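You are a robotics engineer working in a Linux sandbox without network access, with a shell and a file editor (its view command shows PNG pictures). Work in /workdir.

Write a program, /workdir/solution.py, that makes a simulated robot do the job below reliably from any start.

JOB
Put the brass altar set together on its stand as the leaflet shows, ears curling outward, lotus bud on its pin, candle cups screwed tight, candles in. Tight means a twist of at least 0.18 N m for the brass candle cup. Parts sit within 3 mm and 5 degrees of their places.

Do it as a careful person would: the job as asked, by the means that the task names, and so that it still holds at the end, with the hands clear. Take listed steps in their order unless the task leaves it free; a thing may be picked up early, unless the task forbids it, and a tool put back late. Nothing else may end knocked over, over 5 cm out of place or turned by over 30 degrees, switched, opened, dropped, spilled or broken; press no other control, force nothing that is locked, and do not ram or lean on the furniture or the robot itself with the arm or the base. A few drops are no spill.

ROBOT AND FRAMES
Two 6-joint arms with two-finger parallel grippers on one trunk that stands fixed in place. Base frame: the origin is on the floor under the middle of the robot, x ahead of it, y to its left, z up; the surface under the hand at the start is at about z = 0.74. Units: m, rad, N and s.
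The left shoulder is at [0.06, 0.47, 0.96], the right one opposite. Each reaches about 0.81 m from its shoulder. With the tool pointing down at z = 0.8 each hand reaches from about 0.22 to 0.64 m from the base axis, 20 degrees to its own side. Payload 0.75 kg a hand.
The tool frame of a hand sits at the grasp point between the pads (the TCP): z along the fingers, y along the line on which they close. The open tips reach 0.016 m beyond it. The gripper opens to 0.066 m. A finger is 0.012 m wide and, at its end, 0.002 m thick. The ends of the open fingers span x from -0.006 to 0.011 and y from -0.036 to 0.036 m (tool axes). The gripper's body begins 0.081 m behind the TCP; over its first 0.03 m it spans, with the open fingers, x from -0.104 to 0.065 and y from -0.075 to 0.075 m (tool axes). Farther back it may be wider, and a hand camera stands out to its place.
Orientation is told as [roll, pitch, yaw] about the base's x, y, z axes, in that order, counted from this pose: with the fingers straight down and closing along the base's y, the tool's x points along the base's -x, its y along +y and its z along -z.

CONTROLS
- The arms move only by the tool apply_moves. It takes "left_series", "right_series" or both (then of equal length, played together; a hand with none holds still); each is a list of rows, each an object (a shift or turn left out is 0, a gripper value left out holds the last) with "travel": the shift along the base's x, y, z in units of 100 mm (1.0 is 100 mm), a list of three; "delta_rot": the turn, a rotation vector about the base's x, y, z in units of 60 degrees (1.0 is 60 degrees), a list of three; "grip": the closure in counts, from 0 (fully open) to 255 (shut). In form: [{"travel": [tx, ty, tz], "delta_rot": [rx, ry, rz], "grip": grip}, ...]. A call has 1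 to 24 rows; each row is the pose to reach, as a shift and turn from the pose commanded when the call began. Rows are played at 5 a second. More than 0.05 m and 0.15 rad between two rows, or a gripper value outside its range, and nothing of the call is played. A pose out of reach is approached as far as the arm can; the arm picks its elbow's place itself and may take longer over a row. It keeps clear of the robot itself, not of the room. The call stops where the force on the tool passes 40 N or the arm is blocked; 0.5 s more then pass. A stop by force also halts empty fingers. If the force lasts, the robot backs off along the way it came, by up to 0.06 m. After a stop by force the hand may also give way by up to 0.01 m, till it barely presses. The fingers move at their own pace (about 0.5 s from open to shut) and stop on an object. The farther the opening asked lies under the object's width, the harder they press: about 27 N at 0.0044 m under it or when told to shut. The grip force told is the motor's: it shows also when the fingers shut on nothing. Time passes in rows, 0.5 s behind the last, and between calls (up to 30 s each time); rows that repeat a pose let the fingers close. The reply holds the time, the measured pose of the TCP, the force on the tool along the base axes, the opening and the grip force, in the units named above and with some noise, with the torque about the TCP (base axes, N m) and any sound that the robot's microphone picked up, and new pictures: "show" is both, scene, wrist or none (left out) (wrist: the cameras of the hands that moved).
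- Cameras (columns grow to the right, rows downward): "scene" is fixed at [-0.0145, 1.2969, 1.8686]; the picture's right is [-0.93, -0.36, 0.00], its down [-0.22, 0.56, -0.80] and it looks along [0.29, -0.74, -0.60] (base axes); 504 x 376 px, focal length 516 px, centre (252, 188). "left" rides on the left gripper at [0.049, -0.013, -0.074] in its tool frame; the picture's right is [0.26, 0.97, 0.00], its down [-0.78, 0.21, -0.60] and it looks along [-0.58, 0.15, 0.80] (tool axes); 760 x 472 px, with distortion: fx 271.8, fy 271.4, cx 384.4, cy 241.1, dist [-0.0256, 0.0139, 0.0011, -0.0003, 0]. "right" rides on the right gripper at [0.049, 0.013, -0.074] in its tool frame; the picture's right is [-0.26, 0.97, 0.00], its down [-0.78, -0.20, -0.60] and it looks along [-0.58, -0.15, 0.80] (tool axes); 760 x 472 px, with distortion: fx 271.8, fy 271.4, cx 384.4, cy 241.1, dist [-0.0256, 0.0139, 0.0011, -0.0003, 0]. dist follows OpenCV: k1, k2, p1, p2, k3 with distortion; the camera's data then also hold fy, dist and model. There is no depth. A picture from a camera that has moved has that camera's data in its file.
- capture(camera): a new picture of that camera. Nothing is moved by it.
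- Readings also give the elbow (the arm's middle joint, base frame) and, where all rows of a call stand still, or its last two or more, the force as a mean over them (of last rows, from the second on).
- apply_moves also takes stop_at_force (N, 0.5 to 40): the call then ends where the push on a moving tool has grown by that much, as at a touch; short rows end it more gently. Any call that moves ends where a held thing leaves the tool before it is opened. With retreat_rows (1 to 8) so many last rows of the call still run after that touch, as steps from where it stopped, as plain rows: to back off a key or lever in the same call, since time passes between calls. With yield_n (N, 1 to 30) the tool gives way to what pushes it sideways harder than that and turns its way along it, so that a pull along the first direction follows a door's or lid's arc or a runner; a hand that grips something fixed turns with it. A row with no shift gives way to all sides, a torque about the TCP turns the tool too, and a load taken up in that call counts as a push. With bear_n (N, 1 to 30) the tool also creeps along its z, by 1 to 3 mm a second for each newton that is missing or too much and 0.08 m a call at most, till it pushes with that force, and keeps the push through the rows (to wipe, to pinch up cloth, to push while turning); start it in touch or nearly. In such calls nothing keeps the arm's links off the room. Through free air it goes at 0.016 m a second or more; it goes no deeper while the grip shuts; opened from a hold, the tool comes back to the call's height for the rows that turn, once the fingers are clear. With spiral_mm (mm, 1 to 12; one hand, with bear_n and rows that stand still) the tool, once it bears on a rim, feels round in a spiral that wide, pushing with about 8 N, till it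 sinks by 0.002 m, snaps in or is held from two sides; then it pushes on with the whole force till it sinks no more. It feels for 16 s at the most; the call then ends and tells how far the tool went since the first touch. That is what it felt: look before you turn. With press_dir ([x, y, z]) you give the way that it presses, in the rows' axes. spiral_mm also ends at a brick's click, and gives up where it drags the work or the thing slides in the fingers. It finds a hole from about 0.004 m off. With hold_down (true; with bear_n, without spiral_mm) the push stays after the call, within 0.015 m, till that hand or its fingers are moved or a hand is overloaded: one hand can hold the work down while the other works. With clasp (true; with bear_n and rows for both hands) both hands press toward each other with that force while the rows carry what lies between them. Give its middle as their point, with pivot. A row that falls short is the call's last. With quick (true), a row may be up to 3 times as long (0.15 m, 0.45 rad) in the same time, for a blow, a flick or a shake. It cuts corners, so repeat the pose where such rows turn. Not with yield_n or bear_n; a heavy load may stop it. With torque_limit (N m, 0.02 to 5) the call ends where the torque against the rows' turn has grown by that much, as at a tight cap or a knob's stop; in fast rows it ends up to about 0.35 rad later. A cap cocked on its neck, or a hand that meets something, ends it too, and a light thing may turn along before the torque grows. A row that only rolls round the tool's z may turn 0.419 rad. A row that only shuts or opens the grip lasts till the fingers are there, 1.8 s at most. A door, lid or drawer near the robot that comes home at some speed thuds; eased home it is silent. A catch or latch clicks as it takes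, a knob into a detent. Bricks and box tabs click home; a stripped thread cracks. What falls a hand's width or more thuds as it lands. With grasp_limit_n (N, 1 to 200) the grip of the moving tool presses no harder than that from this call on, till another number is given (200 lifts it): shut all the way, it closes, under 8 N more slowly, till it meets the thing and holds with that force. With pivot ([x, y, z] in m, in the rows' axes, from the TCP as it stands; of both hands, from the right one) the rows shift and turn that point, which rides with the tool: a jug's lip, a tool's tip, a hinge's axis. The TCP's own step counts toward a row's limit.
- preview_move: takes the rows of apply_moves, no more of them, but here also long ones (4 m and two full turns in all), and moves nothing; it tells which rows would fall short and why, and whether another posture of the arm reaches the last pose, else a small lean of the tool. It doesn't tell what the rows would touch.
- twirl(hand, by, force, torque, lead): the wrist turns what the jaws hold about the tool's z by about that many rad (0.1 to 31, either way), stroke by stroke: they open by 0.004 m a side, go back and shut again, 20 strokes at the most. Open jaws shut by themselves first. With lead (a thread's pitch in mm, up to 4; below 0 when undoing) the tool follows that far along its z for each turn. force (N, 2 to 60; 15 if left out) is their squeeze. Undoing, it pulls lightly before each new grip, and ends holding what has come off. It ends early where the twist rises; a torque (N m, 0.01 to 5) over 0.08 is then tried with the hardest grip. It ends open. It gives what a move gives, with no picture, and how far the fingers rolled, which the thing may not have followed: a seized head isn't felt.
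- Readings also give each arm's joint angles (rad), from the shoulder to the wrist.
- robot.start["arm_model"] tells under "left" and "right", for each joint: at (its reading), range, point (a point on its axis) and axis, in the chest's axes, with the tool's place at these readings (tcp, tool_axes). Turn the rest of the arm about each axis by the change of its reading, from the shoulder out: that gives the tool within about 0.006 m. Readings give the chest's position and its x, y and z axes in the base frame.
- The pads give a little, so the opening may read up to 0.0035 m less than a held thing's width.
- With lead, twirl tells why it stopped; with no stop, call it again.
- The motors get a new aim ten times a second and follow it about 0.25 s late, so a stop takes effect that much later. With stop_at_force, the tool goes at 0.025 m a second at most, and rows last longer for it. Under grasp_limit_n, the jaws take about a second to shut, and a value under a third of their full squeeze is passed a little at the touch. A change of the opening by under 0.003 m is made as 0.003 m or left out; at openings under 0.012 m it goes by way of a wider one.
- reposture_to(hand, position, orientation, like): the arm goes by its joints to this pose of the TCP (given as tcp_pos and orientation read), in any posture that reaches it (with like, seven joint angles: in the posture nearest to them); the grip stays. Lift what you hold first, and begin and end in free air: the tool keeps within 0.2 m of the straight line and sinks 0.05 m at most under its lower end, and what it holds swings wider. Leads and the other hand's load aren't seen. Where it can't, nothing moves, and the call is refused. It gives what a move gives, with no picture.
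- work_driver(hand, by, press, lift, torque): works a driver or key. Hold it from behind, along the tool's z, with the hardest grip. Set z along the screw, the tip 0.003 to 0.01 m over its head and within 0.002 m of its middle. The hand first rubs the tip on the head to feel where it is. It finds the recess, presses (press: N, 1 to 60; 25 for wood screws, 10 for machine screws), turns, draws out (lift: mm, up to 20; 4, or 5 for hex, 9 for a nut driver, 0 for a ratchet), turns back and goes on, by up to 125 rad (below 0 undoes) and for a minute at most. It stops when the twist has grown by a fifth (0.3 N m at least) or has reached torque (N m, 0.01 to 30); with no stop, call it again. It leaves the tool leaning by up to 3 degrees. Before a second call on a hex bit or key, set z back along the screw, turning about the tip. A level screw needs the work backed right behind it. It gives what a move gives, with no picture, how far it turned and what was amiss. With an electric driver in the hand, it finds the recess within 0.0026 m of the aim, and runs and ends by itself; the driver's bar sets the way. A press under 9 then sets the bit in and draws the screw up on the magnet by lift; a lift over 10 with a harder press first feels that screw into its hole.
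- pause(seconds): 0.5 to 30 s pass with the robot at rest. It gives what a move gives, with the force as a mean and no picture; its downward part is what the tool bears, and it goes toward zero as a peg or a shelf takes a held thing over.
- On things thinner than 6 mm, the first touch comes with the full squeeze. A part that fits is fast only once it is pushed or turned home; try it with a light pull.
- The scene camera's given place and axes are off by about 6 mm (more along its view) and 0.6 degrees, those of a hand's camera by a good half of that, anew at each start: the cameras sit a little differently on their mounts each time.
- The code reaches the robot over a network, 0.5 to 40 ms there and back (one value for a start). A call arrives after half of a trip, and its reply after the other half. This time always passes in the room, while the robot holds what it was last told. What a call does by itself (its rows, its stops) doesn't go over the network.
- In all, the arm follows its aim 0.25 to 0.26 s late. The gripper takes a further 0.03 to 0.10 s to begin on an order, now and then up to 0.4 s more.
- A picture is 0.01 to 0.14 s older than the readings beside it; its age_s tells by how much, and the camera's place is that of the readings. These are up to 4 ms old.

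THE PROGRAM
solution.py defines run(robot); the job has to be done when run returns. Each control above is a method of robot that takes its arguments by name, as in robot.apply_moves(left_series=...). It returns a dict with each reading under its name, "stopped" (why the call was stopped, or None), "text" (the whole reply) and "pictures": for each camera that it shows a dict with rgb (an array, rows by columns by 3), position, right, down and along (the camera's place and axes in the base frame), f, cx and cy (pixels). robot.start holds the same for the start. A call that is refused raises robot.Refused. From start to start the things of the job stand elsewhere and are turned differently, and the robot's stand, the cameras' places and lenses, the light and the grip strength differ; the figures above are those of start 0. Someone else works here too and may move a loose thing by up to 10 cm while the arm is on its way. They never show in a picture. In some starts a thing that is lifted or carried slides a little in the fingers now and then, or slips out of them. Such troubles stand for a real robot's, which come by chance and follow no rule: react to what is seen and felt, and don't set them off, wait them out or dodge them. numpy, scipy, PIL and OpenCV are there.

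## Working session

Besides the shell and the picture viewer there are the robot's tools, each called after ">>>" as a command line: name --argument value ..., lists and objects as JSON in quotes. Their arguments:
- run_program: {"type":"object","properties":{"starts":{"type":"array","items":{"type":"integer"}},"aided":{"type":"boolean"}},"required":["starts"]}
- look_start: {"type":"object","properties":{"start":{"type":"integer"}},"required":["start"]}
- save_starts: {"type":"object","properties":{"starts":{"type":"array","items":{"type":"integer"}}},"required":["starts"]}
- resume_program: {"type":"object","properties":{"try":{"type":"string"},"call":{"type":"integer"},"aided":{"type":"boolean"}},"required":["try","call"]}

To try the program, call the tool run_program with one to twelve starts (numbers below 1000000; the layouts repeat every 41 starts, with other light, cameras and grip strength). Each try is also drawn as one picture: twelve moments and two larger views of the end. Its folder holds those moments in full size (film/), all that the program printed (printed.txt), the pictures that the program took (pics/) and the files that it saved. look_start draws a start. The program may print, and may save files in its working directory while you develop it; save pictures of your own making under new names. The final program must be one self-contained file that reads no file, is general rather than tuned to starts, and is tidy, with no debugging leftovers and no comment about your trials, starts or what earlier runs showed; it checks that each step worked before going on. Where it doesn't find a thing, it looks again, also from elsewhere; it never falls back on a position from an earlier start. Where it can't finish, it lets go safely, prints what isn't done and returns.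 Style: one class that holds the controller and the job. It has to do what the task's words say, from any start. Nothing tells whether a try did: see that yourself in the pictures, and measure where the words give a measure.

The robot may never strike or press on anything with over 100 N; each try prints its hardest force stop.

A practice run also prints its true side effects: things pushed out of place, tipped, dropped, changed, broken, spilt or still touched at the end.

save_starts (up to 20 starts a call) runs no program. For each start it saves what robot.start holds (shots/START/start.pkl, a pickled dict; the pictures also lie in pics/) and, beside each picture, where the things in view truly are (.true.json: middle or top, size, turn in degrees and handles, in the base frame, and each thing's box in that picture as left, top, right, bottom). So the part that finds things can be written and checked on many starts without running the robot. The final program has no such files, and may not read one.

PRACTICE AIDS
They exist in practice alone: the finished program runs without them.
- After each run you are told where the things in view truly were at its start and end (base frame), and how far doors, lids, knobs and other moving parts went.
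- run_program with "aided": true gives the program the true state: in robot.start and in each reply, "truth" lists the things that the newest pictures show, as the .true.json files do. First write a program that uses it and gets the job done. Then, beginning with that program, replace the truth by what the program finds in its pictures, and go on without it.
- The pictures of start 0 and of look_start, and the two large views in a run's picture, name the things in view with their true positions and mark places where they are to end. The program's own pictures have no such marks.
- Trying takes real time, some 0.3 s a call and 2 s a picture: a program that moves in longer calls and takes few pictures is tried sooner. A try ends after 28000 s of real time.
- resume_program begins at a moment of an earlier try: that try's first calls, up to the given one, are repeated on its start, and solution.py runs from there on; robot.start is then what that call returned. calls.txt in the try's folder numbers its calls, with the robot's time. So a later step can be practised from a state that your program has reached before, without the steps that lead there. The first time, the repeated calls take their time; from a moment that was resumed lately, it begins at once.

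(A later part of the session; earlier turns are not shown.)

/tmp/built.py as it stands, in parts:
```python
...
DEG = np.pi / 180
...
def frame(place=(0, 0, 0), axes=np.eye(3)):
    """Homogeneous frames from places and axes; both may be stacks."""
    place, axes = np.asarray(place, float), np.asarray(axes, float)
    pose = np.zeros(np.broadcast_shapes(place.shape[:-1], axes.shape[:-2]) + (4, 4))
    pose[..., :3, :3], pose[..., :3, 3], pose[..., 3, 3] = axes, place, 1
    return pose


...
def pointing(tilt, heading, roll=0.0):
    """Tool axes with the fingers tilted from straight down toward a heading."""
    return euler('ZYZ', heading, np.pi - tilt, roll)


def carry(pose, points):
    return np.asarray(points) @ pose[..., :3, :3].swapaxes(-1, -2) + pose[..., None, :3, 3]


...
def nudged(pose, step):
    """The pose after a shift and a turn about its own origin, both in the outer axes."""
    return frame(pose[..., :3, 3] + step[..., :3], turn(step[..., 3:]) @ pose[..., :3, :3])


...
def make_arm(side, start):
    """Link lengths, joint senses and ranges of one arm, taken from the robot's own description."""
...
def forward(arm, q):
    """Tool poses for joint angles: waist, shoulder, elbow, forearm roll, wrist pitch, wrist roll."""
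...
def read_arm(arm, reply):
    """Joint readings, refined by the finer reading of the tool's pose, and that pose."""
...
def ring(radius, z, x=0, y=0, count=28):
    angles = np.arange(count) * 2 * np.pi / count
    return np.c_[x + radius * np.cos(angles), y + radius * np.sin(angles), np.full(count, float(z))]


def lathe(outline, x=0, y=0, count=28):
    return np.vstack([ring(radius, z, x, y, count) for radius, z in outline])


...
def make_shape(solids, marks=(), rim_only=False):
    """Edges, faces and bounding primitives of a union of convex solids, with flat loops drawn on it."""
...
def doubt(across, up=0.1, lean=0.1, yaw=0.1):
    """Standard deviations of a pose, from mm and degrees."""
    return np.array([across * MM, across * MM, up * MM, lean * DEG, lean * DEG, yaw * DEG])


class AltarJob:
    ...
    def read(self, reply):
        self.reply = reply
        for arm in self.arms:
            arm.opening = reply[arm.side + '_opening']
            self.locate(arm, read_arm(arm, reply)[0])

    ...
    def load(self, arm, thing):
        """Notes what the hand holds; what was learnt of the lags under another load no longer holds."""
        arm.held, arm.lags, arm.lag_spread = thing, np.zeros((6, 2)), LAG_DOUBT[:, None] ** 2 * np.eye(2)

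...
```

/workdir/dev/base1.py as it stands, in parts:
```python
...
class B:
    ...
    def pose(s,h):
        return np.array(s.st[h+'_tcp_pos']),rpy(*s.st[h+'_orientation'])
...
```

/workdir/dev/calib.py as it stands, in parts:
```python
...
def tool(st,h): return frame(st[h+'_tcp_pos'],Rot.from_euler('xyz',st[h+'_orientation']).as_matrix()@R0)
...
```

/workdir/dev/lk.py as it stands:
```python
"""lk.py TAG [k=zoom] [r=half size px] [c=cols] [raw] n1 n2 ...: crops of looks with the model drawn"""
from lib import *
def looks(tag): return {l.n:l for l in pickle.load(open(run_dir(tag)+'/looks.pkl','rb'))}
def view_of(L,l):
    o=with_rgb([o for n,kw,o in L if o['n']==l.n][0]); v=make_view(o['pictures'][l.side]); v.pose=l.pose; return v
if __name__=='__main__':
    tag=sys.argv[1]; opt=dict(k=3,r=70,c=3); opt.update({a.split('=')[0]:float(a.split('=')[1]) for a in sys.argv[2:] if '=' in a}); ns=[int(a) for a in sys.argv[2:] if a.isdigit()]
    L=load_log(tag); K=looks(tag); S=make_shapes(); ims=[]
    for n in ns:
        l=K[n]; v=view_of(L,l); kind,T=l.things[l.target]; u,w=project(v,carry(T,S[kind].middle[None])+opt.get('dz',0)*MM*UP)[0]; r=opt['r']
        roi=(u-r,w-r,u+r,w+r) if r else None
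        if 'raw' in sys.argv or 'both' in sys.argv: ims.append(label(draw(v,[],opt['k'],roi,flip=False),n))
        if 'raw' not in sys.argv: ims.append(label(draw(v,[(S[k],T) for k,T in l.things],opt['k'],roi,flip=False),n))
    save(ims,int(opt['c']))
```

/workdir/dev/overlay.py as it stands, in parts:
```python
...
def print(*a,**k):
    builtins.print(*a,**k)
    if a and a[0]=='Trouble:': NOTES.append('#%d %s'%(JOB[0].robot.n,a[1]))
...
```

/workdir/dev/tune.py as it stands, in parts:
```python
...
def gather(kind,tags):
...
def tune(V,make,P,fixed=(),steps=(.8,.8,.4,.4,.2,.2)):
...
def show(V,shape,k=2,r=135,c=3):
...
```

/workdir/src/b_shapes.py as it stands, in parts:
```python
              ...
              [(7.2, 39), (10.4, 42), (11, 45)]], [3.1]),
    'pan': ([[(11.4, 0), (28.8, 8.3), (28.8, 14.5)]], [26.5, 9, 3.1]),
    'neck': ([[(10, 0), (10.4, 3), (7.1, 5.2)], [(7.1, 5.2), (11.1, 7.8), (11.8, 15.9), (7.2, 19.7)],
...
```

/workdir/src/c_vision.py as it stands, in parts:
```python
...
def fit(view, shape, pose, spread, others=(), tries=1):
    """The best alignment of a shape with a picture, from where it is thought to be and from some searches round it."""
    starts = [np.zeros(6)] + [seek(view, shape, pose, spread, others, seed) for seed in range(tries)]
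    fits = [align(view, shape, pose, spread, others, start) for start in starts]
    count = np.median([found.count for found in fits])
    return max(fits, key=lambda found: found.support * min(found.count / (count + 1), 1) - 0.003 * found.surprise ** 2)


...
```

```bash
cd /workdir/dev && cat > t53.py <<'EOF'
from tune import *
V=gather('pan',[('028_start4',(265,267,273,278,296,301,308,310,316,321,323,333))])
def make(p): return make_shape([lathe([(p.r0,0),(p.r1,p.z1),(p.r2,p.z2),(p.r3,p.z3),(28.9,p.z4),(p.r5,p.top)],count=48)],[ring(r,p.top,count=48) for r in(p.a,)]+[ring(p.b,p.hub),ring(p.c,p.hub)])
P=dict(r0=11,r1=20,z1=2.5,r2=26,z2=5.2,r3=28.4,z3=7,z4=11,r5=28.8,top=15,a=26.5,b=9,c=3.1,hub=15)
sh=make(Record(**P))
for v in V:
    T=v.T0.copy()
    if v.n>=316:
        mid=carry(T,np.array([[0,0,.0145]]))[0]; T[:3,3]+=(mid-v.pose[:3,3])*.09
    if v.n==333:
        l=looks('028_start4'); T=l[333].tool@inv(l[323].tool)@V[-2].T0; ax=l[333].tool[:3,1]
        c=[frame(mid)@frame(np.zeros(3),Rotation.from_rotvec(ax*a*DEG).as_matrix())@frame(-mid)@T for mid in [carry(T,np.array([[0,0,.011]]))[0]] for a in(-14,14)]
        F=[fit(v,sh,T,np.diag(doubt(2,2,2,2)**2),v.others,6) for T in c]; i=np.argmax([f.support for f in F]); T=nudged(c[i],F[i].step)
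    f=fit(v,sh,T,np.diag(doubt(.8,.8,.6,.4)**2),v.others,0); v.T=v.T0=nudged(T,f.step); print(v.n,round(f.support,2),f.step*1e3)
P=tune(V,make,P,fixed=('top',))
show(V,make(Record(**P)),k=2,r=115,c=4)
EOF
time python3 t53.py
```

```text
265 0.58 [ 0.43  0.11 -0.64  0.31  3.82 -0.16]
267 0.59 [ 0.72  0.11 -0.81 -0.07  1.18 -0.14]
273 0.61 [ 1.08  0.09 -1.06 -0.9  -8.63  0.26]
278 0.62 [ 0.91 -0.24 -0.95 -2.24 -6.94 -0.67]
296 0.62 [-0.23  0.13 -0.08 -5.49  3.12  0.31]
301 0.58 [ 0.3  -0.09 -0.6  -1.65 -1.36 -0.  ]
308 0.64 [ 0.32 -0.42 -0.62  0.6   1.01  0.09]
310 0.64 [ 0.37 -0.45 -0.77  0.11  1.75 -0.05]
316 0.61 [-1.33  2.    0.6   0.67 -2.34 -0.07]
321 0.58 [-1.61 -1.36  0.47  0.3  -2.62  0.36]
323 0.57 [-1.38 -1.14  0.32 -0.54 -6.26  0.33]
333 0.63 [-0.34 -0.11  0.11  0.16  3.79 -0.9 ]
[0.58 0.59 0.61 0.63 0.62 0.59 0.65 0.64 0.61 0.59 0.58 0.63]
0.8 2.012 [0.59 0.59 0.61 0.63 0.62 0.59 0.64 0.65 0.6  0.59 0.57 0.64]
0.8 2.013 [0.59 0.59 0.61 0.63 0.62 0.59 0.64 0.65 0.6  0.59 0.57 0.64]
0.4 1.603 [0.59 0.6  0.62 0.63 0.62 0.6  0.65 0.66 0.67 0.63 0.62 0.62]
0.4 1.646 [0.59 0.6  0.62 0.63 0.62 0.6  0.65 0.66 0.67 0.63 0.62 0.62]
0.2 1.678 [0.59 0.61 0.64 0.65 0.62 0.59 0.68 0.72 0.69 0.65 0.64 0.57]
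0.2 1.701 [0.58 0.61 0.63 0.65 0.61 0.59 0.68 0.72 0.69 0.65 0.65 0.57]
{'r0': 12.4, 'r1': 20.0, 'z1': 2.5, 'r2': 26.4, 'z2': 5.2, 'r3': 28.2, 'z3': 7.0, 'z4': 12.2, 'r5': 28.8, 'top': 15.0, 'a': 26.7, 'b': 9.0, 'c': 3.3, 'hub': 15.0}
real	0m10.441s
user	0m10.361s
sys	0m0.252s
```

View /workdir/dev/v/a.png

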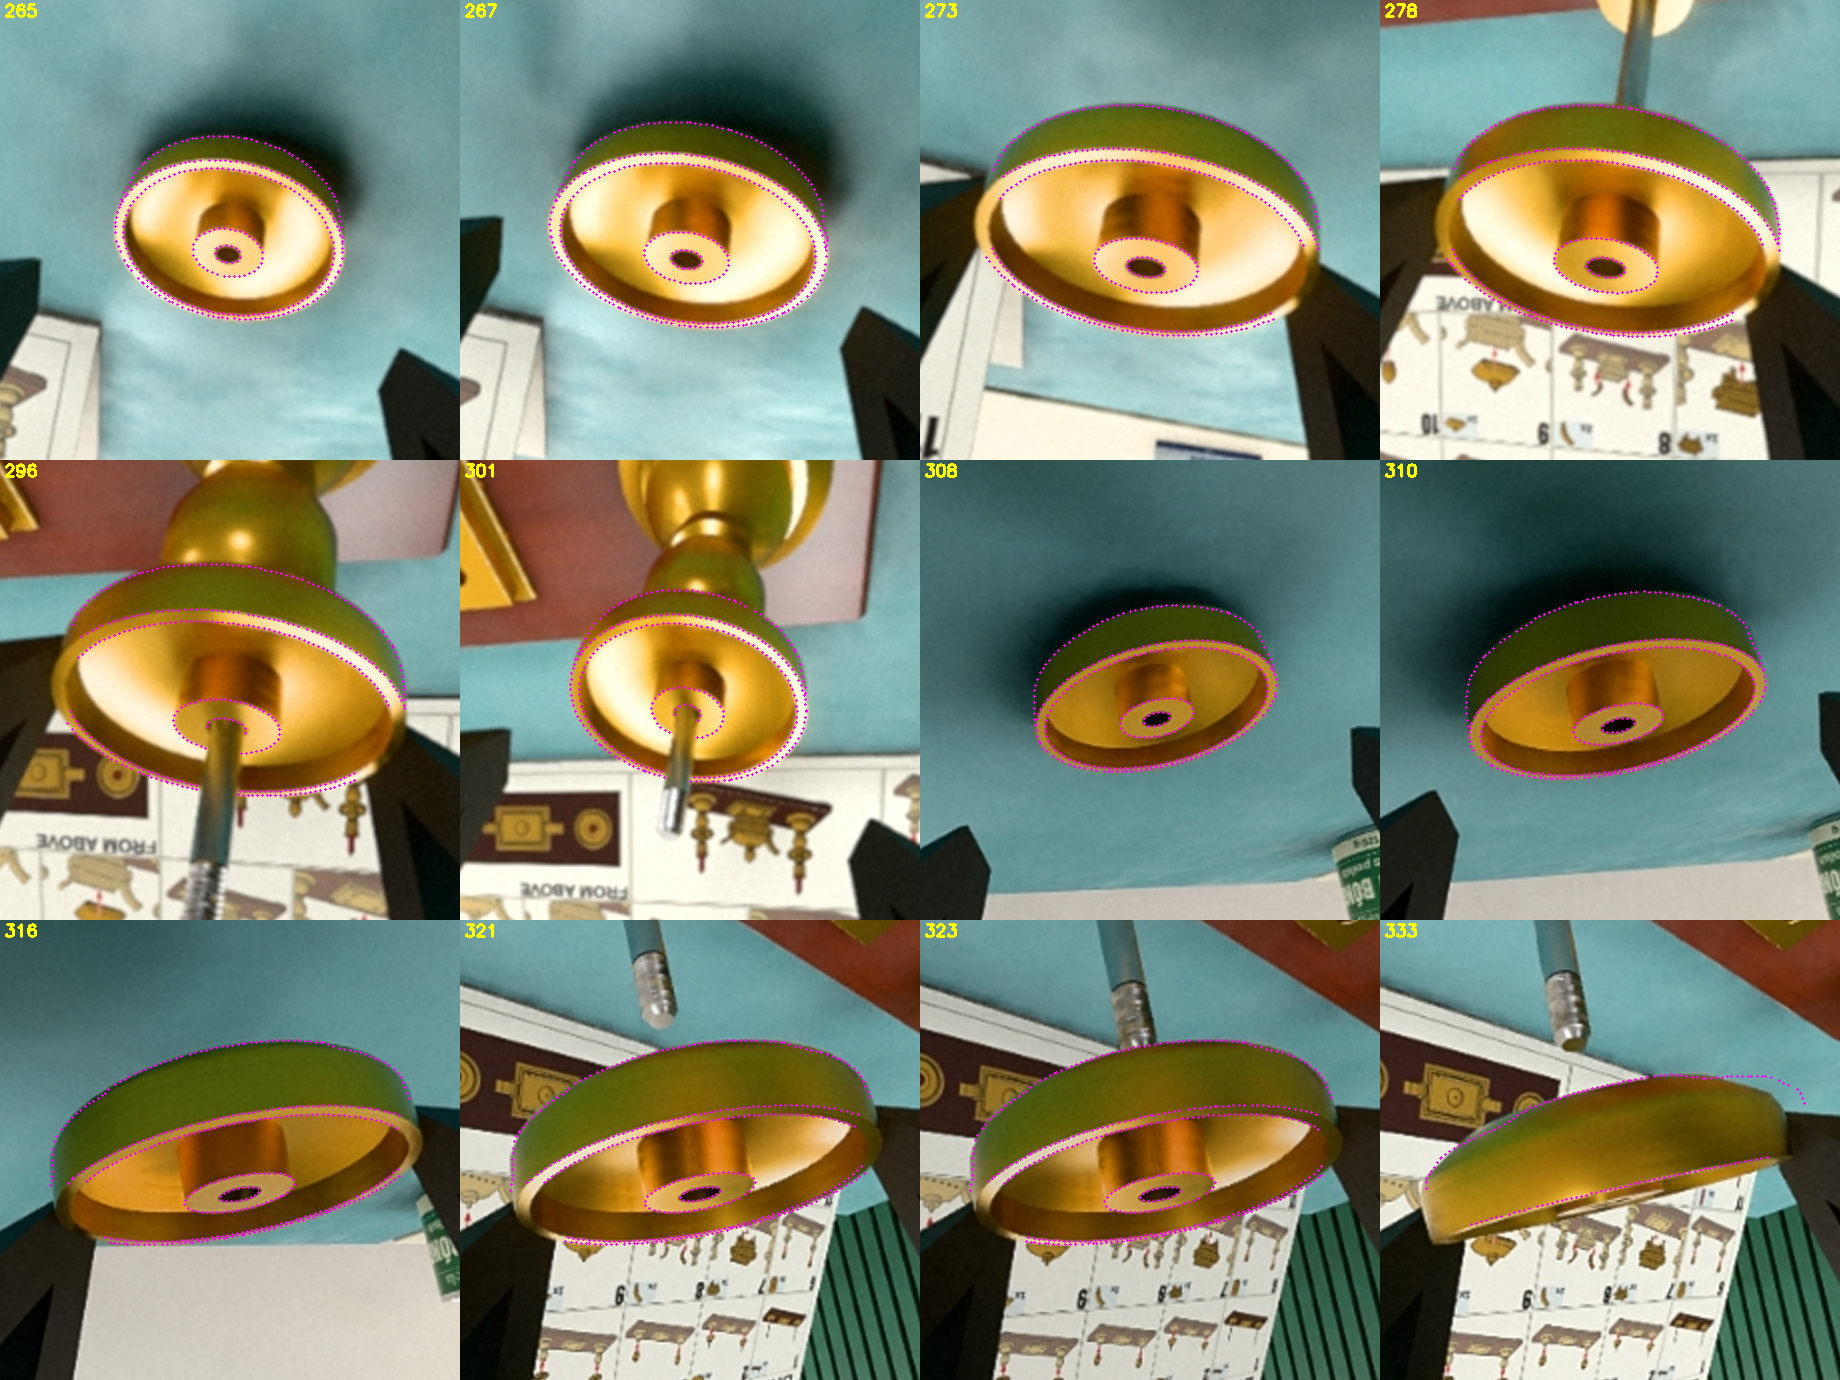

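```bash
cd /workdir && cat src/g_plan.py src/f_find.py
```

```text
    # ------------------------------------------------------------ planning

    def obstacles(self, without=()):
        return self.scenery(without) + self.fixtures

    def path_costs(self, arm, paths, openings, obstacles):
        """Costs of straight paths (paths, waypoints) of the tool."""
        key = joints_for(arm, paths[:, paths.shape[1] // 2])
        q = joints_for(arm, paths, key[:, None])
        costs = strain(arm, q)
        fit = costs < UNFIT
        if fit.any():
            centres, radii = arm_spheres(arm, q[fit], np.broadcast_to(openings, q.shape[:2])[fit])
            gaps = clearances(centres, radii, obstacles, 0.015).min(-1)
            blocked = (gaps < 0.5 * MM).any(0) | ((centres[..., 2] - radii).min((1, 2)) < TABLE)
            costs[fit] = np.where(blocked, UNFIT, costs[fit] + 2 * ((1 - gaps / 0.015) ** 3).sum(0))
        return costs

    def handlings(self, arm, thing, pose, rise, grasps=None):
        """For each grasp, the least cost of taking or leaving the thing at a pose, and the tool's path for it."""
        grasps = grasps or self.grasps[thing.kind]
        tools = pose @ grasps.turns[:, None] @ grasps.poses
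        aways = [-tools[..., :3, 2]] + [pose[:3, 2]] * (thing.kind != 'ear')
        paths = np.concatenate([handling_path(tools, away, rise) for away in aways])
        widths = np.tile(grasps.widths, len(paths))[:, None]
        costs = self.path_costs(arm, paths.reshape(-1, 6, 4, 4), np.where(np.arange(6) < 3, open_for(widths), widths),
                                self.obstacles([thing])).reshape(paths.shape[:2])
        costs[len(tools):] += 0.3
        return costs.min(0), paths[costs.argmin(0), np.arange(costs.shape[1])]

    def mounted(self, kind):
        return [thing for thing in self.things if thing.kind == kind and thing.done]

    def seats(self, kind):
        """The free places for parts of a kind, each on its parent, with the depth to which a part goes in."""
        if kind in STACK:
            places = [(self.stand, side * ROD_SPAN, STACK[kind], ROD_TOP - STACK[kind]) for side in (-1, 1)]
        elif kind == 'pot':
            places = [(self.stand, 0, POT_SEAT, PLATE_TOP - POT_SEAT)]
        elif kind == 'ear':
            places = [(pot, side * SOCKET_SPAN, SOCKET_TOP, EAR_PEG) for pot in self.mounted('pot') for side in (-1, 1)]
        elif kind == 'lid':
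            places = [(pot, 0, POT_TOP - LID_RIM, LID_RIM) for pot in self.mounted('pot')]
        elif kind == 'bud':
            places = [(lid, 0, KNOB_TOP, PIN_TOP - KNOB_TOP) for lid in self.mounted('lid')]
        else:
            places = [(cup, 0, CUP_TOP - CUP_DEPTH, CUP_DEPTH) for cup in self.mounted('cup')]
        seats = [Record(parent=parent, local=upright(x * MM, 0, z * MM, np.pi * (x < 0)), depth=depth * MM)
                 for parent, x, z, depth in places]
        return [seat for seat in seats
                if all(norm(gap(place_of(thing), place_of(seat))[:3]) > 0.02 for thing in self.mounted(kind))]

    def best_move(self, thing, takes, seat):
        """The cheapest way to bring a thing to a seat in one grasp, given each arm's ways to take it."""
        moves = [Record(cost=UNFIT)]
        for arm, (costs, paths) in takes:
            if costs.min() < UNFIT:
                leave = self.handlings(arm, thing, place_of(seat), seat.depth + HOVER)[0]
                total = costs + leave + self.grasps[thing.kind].dislikes
                i = total.argmin()
                moves.append(Record(cost=total[i], thing=thing, arm=arm, grasp=i, path=paths[i], seat=seat))
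        return min(moves, key=lambda move: move.cost)

    def takes(self, thing, pose=None):
        pose = place_of(thing) if pose is None else pose
        return [(arm, self.handlings(arm, thing, pose, LIFT)) for arm in self.arms]

    def free_spots(self, thing):
        """Places on the table with room for the thing, the roomiest and best within reach of both arms first."""
        spots = self.table[(self.table[:, 0] < 0.66) & (abs(self.table[:, 1]) < 0.4)]
        width = norm(thing.shape.corners[:, :2], axis=1).max() if thing.kind != 'ear' else 0.04
        room = clearances(spots[:, None] + (TABLE + 0.015) * UP, np.array([width]), self.obstacles([thing]), 0.05).min(0)
        reach = np.max([norm(spots[:, :2] - arm.shoulder[:2], axis=1) for arm in self.arms], 0)
        chosen = []
        for i in np.argsort(reach - 2 * room):
            if room[i] > 0.01 and all(norm(spots[i] - spot) > 0.04 for spot in chosen):
                chosen.append(spots[i])
        return chosen

    def best_relay(self, thing, takes, seat):
        """The cheapest way to set a thing down where it can be taken anew and brought to its seat."""
        best, pose = Record(cost=UNFIT), place_of(thing)
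        rest = max(rests(thing.kind), key=lambda rest: rest[2, :3] @ pose[2, :3])
        leaves = [self.handlings(arm, thing, place_of(seat), seat.depth + HOVER)[0] + self.grasps[thing.kind].dislikes
                  for arm in self.arms]
        yaws = np.arange(0, 360 // len(self.grasps[thing.kind].turns), 30) * DEG
        for tried, spot in enumerate(self.free_spots(thing)[:40]):
            if best.cost < 3 + tried / 2:
                break
            for yaw in yaws:
                halt = Record(parent=None, local=upright(*spot, yaw) @ rest, depth=0.0)
                ways = self.takes(thing, halt.local)
                onward = min((costs + leave).min() for (_, (costs, _)), leave in zip(ways, leaves))
                for (arm, (costs, paths)), (_, (there, _)) in zip(takes, ways):
                    total = costs + there + self.grasps[thing.kind].dislikes + onward
                    i = total.argmin()
                    if total[i] < best.cost:
                        best = Record(cost=total[i], thing=thing, arm=arm, grasp=i, path=paths[i], seat=halt)
        return best

    def next_move(self, kind):
        """Shares the loose parts of a kind out among their seats and tells the best move to make now."""
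        parts, seats = [thing for thing in self.things if thing.kind == kind and not thing.done], self.seats(kind)
        if not parts:
            raise RuntimeError(f'a {kind} does not show')
        takes = [self.takes(part) for part in parts]
        moves = [[self.best_move(part, ways, seat) for seat in seats] for part, ways in zip(parts, takes)]
        costs = np.array([[min(move.cost, 30) + 3 * norm(gap(place_of(part), place_of(seat))[:3])
                           for move, seat in zip(row, seats)] for row, part in zip(moves, parts)])
        pairs = sorted(zip(*linear_sum_assignment(costs)), key=lambda pair: costs[pair])
        for i, j in pairs + [(i, j) for i in range(len(parts)) for j in range(len(seats)) if (i, j) not in pairs]:
            move = moves[i][j]
            if move.cost > RELAY_COST:
                relay = self.best_relay(parts[i], takes[i], seats[j])
                move = relay if relay.cost + RELAY_COST / 2 < move.cost else move
            if move.cost < UNFIT:
                return move
        raise RuntimeError(f'no way found to bring a {kind} to its place')

    def best_stroke(self, cup):
        """The arm, the half angle and the middle tool pose of the best stroke about a cup's axis."""
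        grasps, strokes, place = self.grasps['cup'], [], place_of(cup)[:3, 3]
        holds = (grasps.turns[:, None] @ grasps.poses).reshape(-1, 4, 4)
        entries = handling_path(upright(*place) @ holds, -holds[:, :3, 2], 0)[:, :3]
        for arm, half in itertools.product(self.arms, np.array([110, 80, 60, 42, 30]) * DEG):
            sweeps = upright(*place, np.linspace(half, -half, 7)) @ holds[:, None]
            costs = np.max([self.path_costs(arm, paths, open_for(grasps.widths[0]), self.obstacles([cup]))
                            for paths in (entries, sweeps)], 0) + 3 / half + 5 * norm(holds[:, :2, 2], axis=1)
            i = costs.argmin()
            strokes.append(Record(cost=costs[i], cup=cup, arm=arm, half=half, hold=holds[i], path=entries[i]))
        return min(strokes, key=lambda stroke: stroke.cost)

    def route(self, arm, goal):
        """Joint waypoints to `goal` that keep the hand, and what it holds, clear of everything."""
        def lifted(q, height):
            pose = true_pose(arm, q)
            via = joints_for(arm, shifted(pose, max(height - pose[2, 3], 0) * UP), q)
            via[2] = max(via[2], min(q[2], arm.crank + 25 * DEG))
            return np.clip(via, *(arm.limits + [[0.1], [-0.1]]))

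        def room(points):
            q = np.vstack([np.linspace(a, b, int(abs(b - a).max() / (1.5 * DEG)) + 2) for a, b in zip(points, points[1:])])
            centres, radii = arm_spheres(arm, q, np.full(len(q), arm.opening))
            if arm.held:
                shape = arm.held.shape
                centres = np.concatenate([centres, carry(true_pose(arm, q) @ arm.held.local, shape.centres)], 1)
                radii = np.r_[radii, norm(shape.halves[:, 1:], axis=1) + shape.halves[:, 0] - shape.halves[:, 1]]
            gaps = clearances(centres, radii, self.obstacles([arm.held]), 0.04).min(0)
            gaps = np.minimum(gaps, (centres[..., 2] - radii).min(1) - TABLE)
            tips = centres[:, 0]
            wanted = [gaps[i] - 2 * MM + 0.15 * norm(tips - tips[i], axis=1) for i in (0, -1)]
            return (gaps - np.minimum(np.minimum(*wanted), 0.035)).min()

        best = (-np.inf, [])
        for heights in sorted(itertools.product((0, 0.93, 1.0, 1.08), repeat=2), key=sum):
            points = [arm.q]
            for q in (lifted(arm.q, heights[0]), lifted(goal, heights[1])):
                if min(abs(q - points[-1]).max(), abs(q - goal).max()) > 2 * DEG:
                    points.append(q)
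            points.append(goal)
            best = max(best, (room(points), points[1:]), key=lambda entry: entry[0])
            if best[0] >= 0:
                break
        return best[1]

    # ------------------------------------------------------------ finding things

    def revisit(self, view):
        self.locate(view.arm, view.q)
        view.pose = place_of(view.arm.camera)

    def spot_stand(self, view):
        """The best pose for the stand's board in one view, by foreground on it and table round it, and its score."""
        x, y, yaw = lattice((0.24, 0.02), (0.36, 0.02), (90 * DEG, 10 * DEG)).T
        poses = upright(x + 0.52, y, TABLE, yaw + np.pi / 2)
        inside = np.c_[lattice((168, 42), (48, 48)), np.full(27, 24)] * MM
        around = np.linspace(oblong(208, 88, 12), np.roll(oblong(208, 88, 12), 1, 0), 8, endpoint=False) * MM
        signed = (view.foreground - 0.5) * view.free
        score = (sample(signed, project(view, carry(poses, inside))).mean(1)
                 - sample(signed, project(view, carry(poses, around.reshape(-1, 3)))).mean(1))
        return score.max(), poses[score.argmax()]

    def find_stand(self, views):
        """Finds the stand and, from how it shows in all views, the errors of both arms."""
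        spots = []
        for view in views:
            self.revisit(view)
            self.mask_fingers(view)
            spots.append(self.spot_stand(view))
        order = np.argsort([-score for score, _ in spots])
        self.restate(self.stand, spots[order[0]][1], doubt(30, yaw=6))
        for i in order:
            self.revisit(views[i])
            self.observe(views[i], self.stand)

    def explain(self, views, things):
        """Takes the things' silhouettes out of what is still to be explained in the views."""
        for view, thing in itertools.product(views, things):
            view.unexplained = view.unexplained * (1 - cv2.dilate(silhouette(view, thing.shape.solids, place_of(thing)), None))

    def candidates(self, views, kind, rests, count):
        """The likeliest poses of a kind of part among its ways to rest on the table, each with its score."""
        shape, maps, peaks, found = self.shapes[kind], {}, [], []
        for rest in rests:
            corners = carry(rest, shape.corners)
            level = round(corners[(norm(corners[:, :2], axis=1) + 0.02 * corners[:, 2]).argmax(), 2], 2)
            if level not in maps:
                maps[level] = occupancy(views, level)
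            answer = cv2.filter2D(maps[level], -1, footprint(shape, rest[:3, :3]))
            top = (answer == cv2.dilate(answer, np.ones((13, 13)))) & (answer > 0.12)
            peaks += [(value, shifted(rest, point)) for value, point in zip(answer[top], GROUND[top])]
        for _, pose in sorted(peaks, key=lambda peak: -peak[0])[:count]:
            near, others = clearest(views, pose[:3, 3]), self.scenery()
            for size in (2.5, 1):
                x, y, yaw = lattice(*[(3 * size * MM, size * MM)] * 2, (3.2 * size * DEG * (len(rests) > 1), 1.6 * size * DEG)).T
                poses = nudged(pose, np.c_[x, y, np.zeros((len(x), 3)), yaw])
                scores = match(near, shape, poses, others)[0]
                pose = poses[scores.argmax()]
            bonus = 0.3 * (bore_shows(near, shape, pose) - 0.5) if kind in THREADED and pose[2, 2] > 0.9 else 0
            found.append(Record(kind=kind, pose=pose, score=scores.max() + bonus))
        return found

    def pick_out(self, views, kinds, found):
        """Shares the candidates' places out among the wanted kinds; None for one that doesn't show."""
        places = []
        for entry in sorted(found, key=lambda entry: -entry.score):
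            middle = carry(entry.pose, self.shapes[entry.kind].middle[None])[0, :2]
            place = next((place for place in places if norm(place['middle'] - middle) < 0.022), None)
            if place is None:
                places.append({'middle': middle, entry.kind: entry})
            else:
                place.setdefault(entry.kind, entry)
        scores = np.array([[place[kind].score if kind in place else 0 for place in places] + [0.4] * len(kinds)
                           for kind in kinds])
        return [places[j][kinds[i]] if j < len(places) else None for i, j in zip(*linear_sum_assignment(-scores))]

    def stock_holder(self, views, holder):
        """Turns the holder's model so that what stands in it fits, and adds those candles and ears."""
        near = clearest(views, holder.local[:3, 3], 9)

        def score(kind, pose):
            x, y = lattice(*[(3 * MM, MM)] * 2).T
            return match(near, self.shapes[kind], shifted(pose, np.c_[x, y, 0 * x]), self.scenery(), (edginess,))[0].max()

        def stock(base):
            places = [[('candle', base @ upright(x * MM, 0, CANDLE_SEAT * MM))] for x in CANDLE_HOLES]
            places += [[('ear', base @ upright(x * MM, 0, HOLDER_TOP * MM, yaw)) for yaw in (0, np.pi)] for x in SLOTS]
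            found = [max((Record(kind=kind, pose=pose, score=score(kind, pose)) for kind, pose in ways),
                         key=lambda entry: entry.score) for ways in places]
            return base, [entry for entry in found if entry.score > 0.4]

        holder.local, found = max(stock(holder.local), stock(holder.local @ upright(0, 0, 0, np.pi)),
                                  key=lambda way: sum(entry.score for entry in way[1]))
        for entry in found:
            self.restate(self.enrol_thing(entry.kind, entry.pose, doubt(1)), entry.pose, doubt(0.7, 0.3, 1.5, 2), holder)

    def find_parts(self, views):
        """Finds the holder and the parts that are not yet in place, the large ones first."""
        for view in views:
            self.revisit(view)
            view.unexplained = view.free
        self.explain(views, self.things)
        for group in (['holder'], ['pot', 'lid'], ['bud'] + 2 * [*THREADED, 'cup'], ['ear'] * 2):
            kinds, known = list(group), len(self.things)
            for thing in self.things:
                if thing.kind in kinds:
                    kinds.remove(thing.kind)
            found = [entry for kind in dict.fromkeys(kinds) for entry in self.candidates(views, kind, rests(kind), 14)]
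            for entry in filter(None, self.pick_out(views, kinds, found) if kinds else []):
                thing = self.enrol_thing(entry.kind, entry.pose, doubt(3, yaw=3))
                if entry.kind == 'holder':
                    self.stock_holder(views, thing)
            self.explain(views, self.things[known:])

    def refine(self, views):
        for view in views:
            self.revisit(view)
            for thing in sorted(self.things, key=lambda thing: -thing.shape.radius):
                self.observe(view, thing)

    def map_table(self, views):
        """Notes the table's top, and the leaflet behind the stand as an obstacle."""
        filled = occupancy(views, TABLE)
        labels, stats = cv2.connectedComponentsWithStats((filled < 0.04).astype(np.uint8))[1:3]
        rim = ConvexHull(GROUND[labels == 1 + stats[1:, cv2.CC_STAT_AREA].argmax()][:, :2]).equations
        spots = GROUND[::4, ::4].reshape(-1, 3)
        self.table = spots[(spots[:, :2] @ rim[:, :2].T + rim[:, 2]).max(1) < -0.045]
        x, y = self.stand.local[:2, 3]
        behind = np.median(filled[:, abs(GROUND[0, :, 1] - y) < 0.18], axis=1) * (GROUND[:, 0, 0] > x + 0.09)
        foot = np.append(GROUND[behind > 0.1, 0, 0], GROUND[-1, 0, 0])[0]
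        leaflet = make_shape([block([(50, 240, z), (50, 240, z + 50)], 40 + z / 4) for z in range(0, 300, 50)])
        self.fixtures.append((leaflet, upright(foot, y, TABLE)))
```

```bash
cd /workdir && cat src/a_head.py
```

```text
"""Puts the brass altar set together on its stand with two soft arms and their hand cameras."""
import itertools
from types import SimpleNamespace as Record

import cv2
import numpy as np
from numpy.linalg import inv, norm
from scipy.linalg import block_diag
from scipy.optimize import linear_sum_assignment
from scipy.spatial import ConvexHull
from scipy.spatial.transform import Rotation

MM = 0.001
DEG = np.pi / 180
TABLE = 0.74
UP = np.array([0.0, 0.0, 1.0])


# ---------------------------------------------------------------- rigid frames

def frame(place=(0, 0, 0), axes=np.eye(3)):
    """Homogeneous frames from places and axes; both may be stacks."""
    place, axes = np.asarray(place, float), np.asarray(axes, float)
    pose = np.zeros(np.broadcast_shapes(place.shape[:-1], axes.shape[:-2]) + (4, 4))
    pose[..., :3, :3], pose[..., :3, 3], pose[..., 3, 3] = axes, place, 1
    return pose


def turn(vector):
    return Rotation.from_rotvec(np.reshape(vector, (-1, 3))).as_matrix().reshape(np.shape(vector) + (3,))


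def euler(order, *angles):
    """Axes after turns about the named axes, each taken along by the turns before it."""
    axes = np.eye(3)
    for name, angle in zip(order, angles):
        cross, angle = np.cross(np.eye(3), np.eye(3)['XYZ'.index(name)]), np.asarray(angle)[..., None, None]
        axes = axes @ (np.eye(3) + np.sin(angle) * cross + (1 - np.cos(angle)) * (cross @ cross))
    return axes


def upright(x, y, z, yaw=0.0):
    return frame(np.stack(np.broadcast_arrays(x, y, z), -1), euler('Z', yaw))


def pointing(tilt, heading, roll=0.0):
    """Tool axes with the fingers tilted from straight down toward a heading."""
    return euler('ZYZ', heading, np.pi - tilt, roll)


def carry(pose, points):
    return np.asarray(points) @ pose[..., :3, :3].swapaxes(-1, -2) + pose[..., None, :3, 3]


def shifted(pose, shift):
    return frame(pose[..., :3, 3] + shift, pose[..., :3, :3])


def nudged(pose, step):
    """The pose after a shift and a turn about its own origin, both in the outer axes."""
    return frame(pose[..., :3, 3] + step[..., :3], turn(step[..., 3:]) @ pose[..., :3, :3])


def gap(goal, pose):
    """The step that nudges pose onto goal."""
    rotation = Rotation.from_matrix(goal[..., :3, :3] @ pose[..., :3, :3].swapaxes(-1, -2))
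    return np.concatenate([goal[..., :3, 3] - pose[..., :3, 3], rotation.as_rotvec()], -1)


def wrap(angle):
    return (angle + np.pi) % (2 * np.pi) - np.pi


# ---------------------------------------------------------------- arm kinematics

def make_arm(side, start):
    """Link lengths, joint senses and ranges of one arm, taken from the robot's own description."""
    model = start['arm_model'][side]
    index = [i for i, axis in enumerate(model['axis']) if norm(axis) > 0.5]
    points, axes = np.array(model['point'])[index], np.array(model['axis'])[index]
    upper, fore, hand = points[2] - points[1], points[4] - points[2], model['tcp'] - points[4]
    sense = np.sign([axes[0, 2], 1, 1, axes[3] @ fore, 1, axes[5] @ hand])
    outward = np.cross(axes[1], UP)
    return Record(
        side=side, index=index, sense=sense, shoulder=points[1] + start['chest position'],
        upper=norm(upper), fore=norm(fore), hand=norm(hand),
        crank=np.arctan2(upper @ outward, upper[2]) - model['at'][index[1]],
        limits=np.sort(np.array(model['range'])[index] * sense[:, None]).T)


def forward(arm, q):
    """Tool poses for joint angles: waist, shoulder, elbow, forearm roll, wrist pitch, wrist roll."""
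    waist, shoulder, elbow, *wrist = np.moveaxis(q, -1, 0)
    fore = euler('ZY', waist, shoulder + elbow)
    axes = fore @ euler('ZYZ', *wrist)
    upper = euler('ZY', waist, shoulder + arm.crank)
    return frame(arm.shoulder + arm.upper * upper[..., 2] + arm.fore * fore[..., 2] + arm.hand * axes[..., 2], axes)


def inverse(arm, pose, near=np.zeros(6)):
    """Joint angles for tool poses, the wrist on the branch nearer to `near`; the elbow is straight out of reach."""
    x, y, z = np.moveaxis(pose[..., :3, 3] - arm.hand * pose[..., :3, 2] - arm.shoulder, -1, 0)
    span = np.sqrt(x * x + y * y + z * z)
    bend = np.arccos(np.clip((span ** 2 - arm.upper ** 2 - arm.fore ** 2) / (2 * arm.upper * arm.fore), -1, 1))
    lean = np.arccos(z / span) - np.arctan2(arm.fore * np.sin(bend), arm.upper + arm.fore * np.cos(bend))
    waist = np.arctan2(y, x)
    m = euler('ZY', waist, lean + bend).swapaxes(-1, -2) @ pose[..., :3, :3]
    roll = np.arctan2(m[..., 1, 2], m[..., 0, 2])
    twist = wrap(np.arctan2(m[..., 1, 0] - m[..., 0, 1], m[..., 0, 0] + m[..., 1, 1]) - roll)
    flip = abs(wrap(roll - near[..., 3])) > np.pi / 2
    pitch = np.arccos(np.clip(m[..., 2, 2], -1, 1)) * (1 - 2 * flip)
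    return np.stack([waist, lean - arm.crank, bend + arm.crank,
                     wrap(roll + np.pi * flip), pitch, wrap(twist + np.pi * flip)], -1)


def gravity_torques(arm, q, load=0.0):
    """The torques on the joints from the weight of the arm and of a load at the TCP."""
    upper, fore = euler('ZY', q[..., 0], q[..., 1] + arm.crank), euler('ZY', q[..., 0], q[..., 1] + q[..., 2])
    wrist = fore @ euler('ZY', q[..., 3], q[..., 4])
    hand = wrist @ euler('Z', q[..., 5]) @ (HAND_MOMENT + load * arm.hand * UP)
    lower = hand + (FORE_MOMENT + load * arm.fore) * fore[..., 2]
    whole = lower + (UPPER_MOMENT + load * arm.upper) * upper[..., 2]
    pairs = zip((whole, whole, lower, hand, hand, hand),
                (UP, fore[..., 1], fore[..., 1], fore[..., 2], wrist[..., 1], wrist[..., 2]))
    return np.stack([moment[..., 0] * axis[..., 1] - moment[..., 1] * axis[..., 0] for moment, axis in pairs], -1)


UPPER_MOMENT, FORE_MOMENT, HAND_MOMENT = 6.6, 4.5, np.array([-0.07, 0.0, 0.7])
SOFTNESS = np.array([0.1, 0.135, 0.1, 0.6, 0.45, 0.6]) * DEG  # per N m
FRICTION = np.array([0.07, 0.18, 0.18, 0.15, 0.17, 0.2]) * DEG  # of the unloaded joints
LAG_DOUBT = np.array([[0.1, 0.25, 0.2, 0.2, 0.2, 0.2], [0.06, 0.18, 0.15, 0.1, 0.1, 0.1]]).T * DEG
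JOINTS, BASE, PLAY, SLACK = slice(0, 6), slice(6, 12), slice(12, 15), slice(15, 21)
ARM_DOUBT = np.r_[np.array([1.5, 1, 1, 3, 3, 3.5]) * DEG, np.array([5, 5, 2]) * MM, [0.4 * DEG] * 3,
                  [0.6 * DEG] * 3, [0.8 * MM] * 3, [0.25 * DEG] * 3]


def joint_lags(arm, q):
    """Each joint's sag under the weight that it bears, and its friction, which grows with that weight."""
    sag = -SOFTNESS * gravity_torques(arm, q, WEIGHTS[arm.held.kind] if arm.held else 0.0)
    return sag + arm.lags[:, 0], FRICTION + 0.55 * abs(sag) + arm.lags[:, 1]


def joint_errors(arm, errors, q):
    """The joints' offsets, with the play of the wrist taken up by the hand's weight."""
    return errors[JOINTS] + np.r_[0, 0, 0, errors[PLAY]] * np.tanh(gravity_torques(arm, q) / 0.03)


def base_error(arm, errors):
    return nudged(frame(arm.shoulder), errors[BASE]) @ frame(-arm.shoulder)


def true_pose(arm, q, errors=None):
    """Where the tool really is at joint readings q."""
    errors = arm.errors if errors is None else errors
    return nudged(base_error(arm, errors) @ forward(arm, q + joint_errors(arm, errors, q)), errors[SLACK])


def joints_for(arm, pose, near=np.zeros(6)):
    """The joint readings at which the tool really has this pose."""
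    q = inverse(arm, inv(base_error(arm, arm.errors)) @ nudged(pose, -arm.errors[SLACK]), near)
    return q - joint_errors(arm, arm.errors, q - arm.errors[JOINTS])


def read_arm(arm, reply):
    """Joint readings, refined by the finer reading of the tool's pose, and that pose."""
    q = np.array(reply[arm.side + '_joint angles'])[arm.index] * arm.sense
    pose = frame(reply[arm.side + '_tcp_pos'], euler('ZYX', *reply[arm.side + '_orientation'][::-1]) @ pointing(0, 0))
    weight = np.array([1, 1, 1, 0.1, 0.1, 0.1]) * 10
    here = forward(arm, q)
    slope = gap(forward(arm, q + 1e-5 * np.eye(6)), here).T / 1e-5 * weight[:, None]
    return q + np.linalg.solve(slope.T @ slope + np.eye(6), slope.T @ (gap(pose, here) * weight)), pose
```

```bash
cd /workdir && python3 - <<'EOF'
p='src/b_shapes.py'; s=open(p).read()
s=s.replace("'pan': ([[(11.4, 0), (28.8, 8.3), (28.8, 14.5)]], [26.5, 9, 3.1]),","'pan': ([[(12.4, 0), (26.4, 5.2), (28.2, 7), (28.9, 12.2), (28.8, 15)]], [26.7, 9, 3.3]),")
open(p,'w').write(s)
EOF
cat dev/e12.py dev/e13.py; cat build.sh; sed -n 330,340p runs/028_start4/calls.txt | cut -c1-400
cat > dev/e14.py <<'EOF'

def run(robot):
    arm=make_arm('right',pickle.load(open('/workdir/runs/028_start4/log.pkl','rb'))[0][2]); print(np.degrees(arm.limits))
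    def go(q,like=True):
        q=np.array(q)*DEG; pose=forward(arm,q); lk=np.zeros(7); lk[arm.index]=q*arm.sense
        try:
            o=robot.reposture_to(hand='right',position=pose[:3,3].tolist(),orientation=Rotation.from_matrix(pose[:3, :3] @ pointing(0, 0).T).as_euler('xyz').tolist(),**(dict(like=lk.tolist()) if like else {}))
            print('ok',np.degrees(q),pose[:3,3]*1e3,'->',np.degrees(read_arm(arm,o)[0]),o['t'],o['stopped']); return True
        except robot.Refused as e: print('refused',np.degrees(q),pose[:3,3]*1e3,e)
    a=np.array([34,29.2,81.4,-32.9,7.7,6.3]); b=np.array([28.5,13.8,105.7,-77.1,-19.3,38.3])
    print(np.degrees(read_arm(arm,robot.start)[0]))
    go(b)
    for t in(.15,.28,.4,.55,.7,.85,1): go(a+t*(b-a))
    go(a); go([34,29.2,81.4,-32.9,-15,6.3]); go(a); go([34,25,81.4,0,-25,0]);go([34,25,81.4,0,25,0])
EOF
./build.sh e14
```

```text
def run(robot):
    job=begin(robot,('025_start1',929))
    try:
        while job.step(): pass
        job.park(job.arms)
    except Exception: traceback.print_exc(file=__import__('sys').stdout)
    finish(job)
def run(robot):
    job=begin(robot); play_out(job,job.assemble)
#!/bin/bash
cd /workdir
if [ -z "$1" ]; then cat src/[a-z]_*.py > solution.py; else cat src/[a-z]_*.py dev/overlay.py dev/$1.py > solution.py; fi
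python3 -m pyflakes solution.py 2>/dev/null | head; python3 -c "import ast;ast.parse(open('/workdir/solution.py').read())"; wc -l solution.py
330 342.7 s apply_moves
331 343.4 s apply_moves
332 344.8 s apply_moves
333 345.6 s apply_moves
334 347.7 s reposture_to
335 350.1 s capture
336 350.2 s capture
337 350.2 s capture
1614 solution.py
```

>>> resume_program --try "028_start4" --call 334

```text
start 4: the program crashed; ended at 348 s after 0 calls; force stops 0; side effects: altar pan1 is still touched; picture: runs/029_start4/film.png
truly, at the start (base frame, m): brass bell piece middle [0.584, 0.396, 0.755], turned 36.0 degrees; brass vase piece middle [0.683, -0.231, 0.763], turned 120.0 degrees; brass drip pan middle [0.69, 0.439, 0.747], turned 176.0 degrees; brass neck piece middle [0.512, 0.348, 0.752], turned 43.0 degrees; red altar candle middle [0.394, -0.122, 0.775], turned -70.0 degrees; brass censer ear middle [0.38, -0.023, 0.748], turned -112.0 degrees; brass bell piece middle [0.447, -0.39, 0.755], turned -70.0 degrees; brass vase piece middle [0.651, 0.332, 0.763], turned 96.0 degrees; brass drip pan middle [0.664, -0.352, 0.747], turned 48.0 degrees; brass neck piece middle [0.593, -0.136, 0.752], turned -30.0 degrees; red altar candle middle [0.409, -0.163, 0.775], turned -70.0 degrees; brass censer pot middle [0.429, 0.328, 0.777], turned -109.0 degrees; brass censer lid middle [0.371, 0.086, 0.765], turned 71.0 degrees; brass lotus bud middle [0.455, 0.004, 0.758], turned -31.0 degrees; brass candle cup middle [0.332, 0.348, 0.757], turned 152.0 degrees; brass candle cup middle [0.448, 0.165, 0.757], turned -51.0 degrees
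truly, at the end (base frame, m): brass bell piece middle [0.581, 0.244, 0.791], turned 81.0 degrees; brass vase piece middle [0.581, -0.025, 0.828], turned 146.0 degrees; brass drip pan middle [0.581, 0.244, 0.858], turned 149.0 degrees; brass neck piece middle [0.512, 0.348, 0.752], turned 43.0 degrees; red altar candle middle [0.394, -0.122, 0.775], turned -70.0 degrees; brass censer ear middle [0.38, -0.023, 0.748], turned -112.0 degrees; brass bell piece middle [0.58, -0.025, 0.791], turned -24.0 degrees; brass vase piece middle [0.581, 0.244, 0.828], turned 123.0 degrees; brass drip pan middle [0.631, -0.128, 0.976], turned 132.0 degrees; brass neck piece middle [0.593, -0.136, 0.752], turned -30.0 degrees; red altar candle middle [0.409, -0.163, 0.775], turned -70.0 degrees; brass censer ear middle [0.451, -0.275, 0.774], turned -70.0 degrees; brass censer pot middle [0.429, 0.328, 0.777], turned -109.0 degrees; brass censer lid middle [0.371, 0.086, 0.765], turned 71.0 degrees; brass lotus bud middle [0.455, 0.004, 0.758], turned -31.0 degrees; brass candle cup middle [0.332, 0.348, 0.757], turned 152.0 degrees
[[-175. -104.    2. -175. -105. -175.]
 [ 175.   70.  178.  175.  126.  175.]]
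Traceback (most recent call last):
  File "solution.py", line 1603, in run
    arm=make_arm('right',pickle.load(open('/workdir/runs/028_start4/log.pkl','rb'))[0][2]); print(np.degrees(arm.limits))
                                                                                            ~~~~~^^^^^^^^^^^^^^^^^^^^^^^^
  File "solution.py", line 1594, in print
    if a and a[0]=='Trouble:': NOTES.append('#%d %s'%(JOB[0].robot.n,a[1]))
             ^^^^^^^^^^^^^^^^
ValueError: The truth value of an array with more than one element is ambiguous. Use a.any() or a.all()
```

```bash
cd /workdir && sed -i "s/if a and a\[0\]=='Trouble:'/if a and isinstance(a[0],str) and a[0]=='Trouble:'/" dev/overlay.py && ./build.sh e14
```

```text
1614 solution.py
```

>>> resume_program --try "028_start4" --call 334

```text
start 4: the program ran to its end; ended at 360 s after 13 calls; force stops 0; side effects: altar pan1 is still touched; picture: runs/030_start4/film.png
truly, at the start (base frame, m): brass bell piece middle [0.584, 0.396, 0.755], turned 36.0 degrees; brass vase piece middle [0.683, -0.231, 0.763], turned 120.0 degrees; brass drip pan middle [0.69, 0.439, 0.747], turned 176.0 degrees; brass neck piece middle [0.512, 0.348, 0.752], turned 43.0 degrees; red altar candle middle [0.394, -0.122, 0.775], turned -70.0 degrees; brass censer ear middle [0.38, -0.023, 0.748], turned -112.0 degrees; brass bell piece middle [0.447, -0.39, 0.755], turned -70.0 degrees; brass vase piece middle [0.651, 0.332, 0.763], turned 96.0 degrees; brass drip pan middle [0.664, -0.352, 0.747], turned 48.0 degrees; brass neck piece middle [0.593, -0.136, 0.752], turned -30.0 degrees; red altar candle middle [0.409, -0.163, 0.775], turned -70.0 degrees; brass censer pot middle [0.429,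 0.328, 0.777], turned -109.0 degrees; brass censer lid middle [0.371, 0.086, 0.765], turned 71.0 degrees; brass lotus bud middle [0.455, 0.004, 0.758], turned -31.0 degrees; brass candle cup middle [0.332, 0.348, 0.757], turned 152.0 degrees; brass candle cup middle [0.448, 0.165, 0.757], turned -51.0 degrees
truly, at the end (base frame, m): brass bell piece middle [0.581, 0.244, 0.791], turned 81.0 degrees; brass vase piece middle [0.581, -0.025, 0.828], turned 146.0 degrees; brass drip pan middle [0.581, 0.244, 0.858], turned 149.0 degrees; brass neck piece middle [0.512, 0.348, 0.752], turned 43.0 degrees; red altar candle middle [0.394, -0.122, 0.775], turned -70.0 degrees; brass censer ear middle [0.38, -0.023, 0.748], turned -112.0 degrees; brass bell piece middle [0.58, -0.025, 0.791], turned -24.0 degrees; brass vase piece middle [0.581, 0.244, 0.828], turned 123.0 degrees; brass drip pan middle [0.579, -0.133, 0.938], turned 121.0 degrees; brass neck piece middle [0.593, -0.136, 0.752], turned -30.0 degrees; red altar candle middle [0.409, -0.163, 0.775], turned -70.0 degrees; brass censer ear middle [0.451, -0.275, 0.774], turned -70.0 degrees; brass censer pot middle [0.429, 0.328, 0.777], turned -109.0 degrees; brass censer lid middle [0.371, 0.086, 0.765], turned 71.0 degrees; brass lotus bud middle [0.455, 0.004, 0.758], turned -31.0 degrees; brass candle cup middle [0.332, 0.348, 0.757], turned 152.0 degrees
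[[-175. -104.    2. -175. -105. -175.]
 [ 175.   70.  178.  175.  126.  175.]]
[ 34.   29.2  81.4 -32.9   7.7   6.3]
refused [ 28.5  13.8 105.7 -77.1 -19.3  38.3] [ 523.3 -145.5 1009.2] it found no way there; nothing moved
ok [ 33.2  26.9  85.  -39.5   3.7  11.1] [ 607.3 -122.2 1004.8] -> [ 33.3  29.3  84.9 -35.    4.5   6.7] 348.6 None
ok [ 32.5  24.9  88.2 -45.3   0.1  15.3] [ 600.3 -127.1 1010.6] -> [ 32.7  27.4  88.1 -39.6   1.2   9.6] 349.5 None
ok [ 31.8  23.   91.1 -50.6  -3.1  19.1] [ 591.9 -130.7 1014.4] -> [ 32.1  25.3  91.4 -45.9  -2.6  15.2] 350.4 None
ok [ 31.   20.7  94.8 -57.2  -7.2  23.9] [ 578.8 -134.5 1017.1] -> [ 31.1  23.   94.8 -56.6  -6.5  24. ] 351.2 None
ok [ 30.2  18.4  98.4 -63.8 -11.2  28.7] [ 562.9 -137.9 1017.1] -> [ 30.3  20.7  98.3 -65.5 -10.8  30.6] 352.1 None
ok [ 29.3  16.1 102.1 -70.5 -15.2  33.5] [ 544.4 -141.4 1014.5] -> [ 29.5  18.3 102.2 -69.9 -14.8  33.2] 353.0 None
ok [ 28.5  13.8 105.7 -77.1 -19.3  38.3] [ 523.3 -145.5 1009.2] -> [ 28.7  15.9 105.8 -77.  -19.   38.2] 353.9 None
refused [ 34.   29.2  81.4 -32.9   7.7   6.3] [ 612.7 -115.1  996.4] it found no way there; nothing moved
ok [ 34.   29.2  81.4 -32.9 -15.    6.3] [ 604.2  -69.4 1059.9] -> [ 33.7  29.7  82.4 -34.6 -15.    7.7] 355.5 None
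ok [ 34.   29.2  81.4 -32.9   7.7   6.3] [ 612.7 -115.1  996.4] -> [ 34.   29.8  82.4 -32.9   7.5   6.2] 356.7 None
ok [ 34.   25.   81.4   0.  -25.    0. ] [ 612.4  -97.7 1151.7] -> [ 34.1  27.3  82.4  -0.2 -24.3   0.1] 358.1 None
ok [34.  25.  81.4  0.  25.   0. ] [ 572.9 -124.4  989.8] -> [34.2 27.2 82.3 -0.5 24.9  0.2] 359.8 None
```

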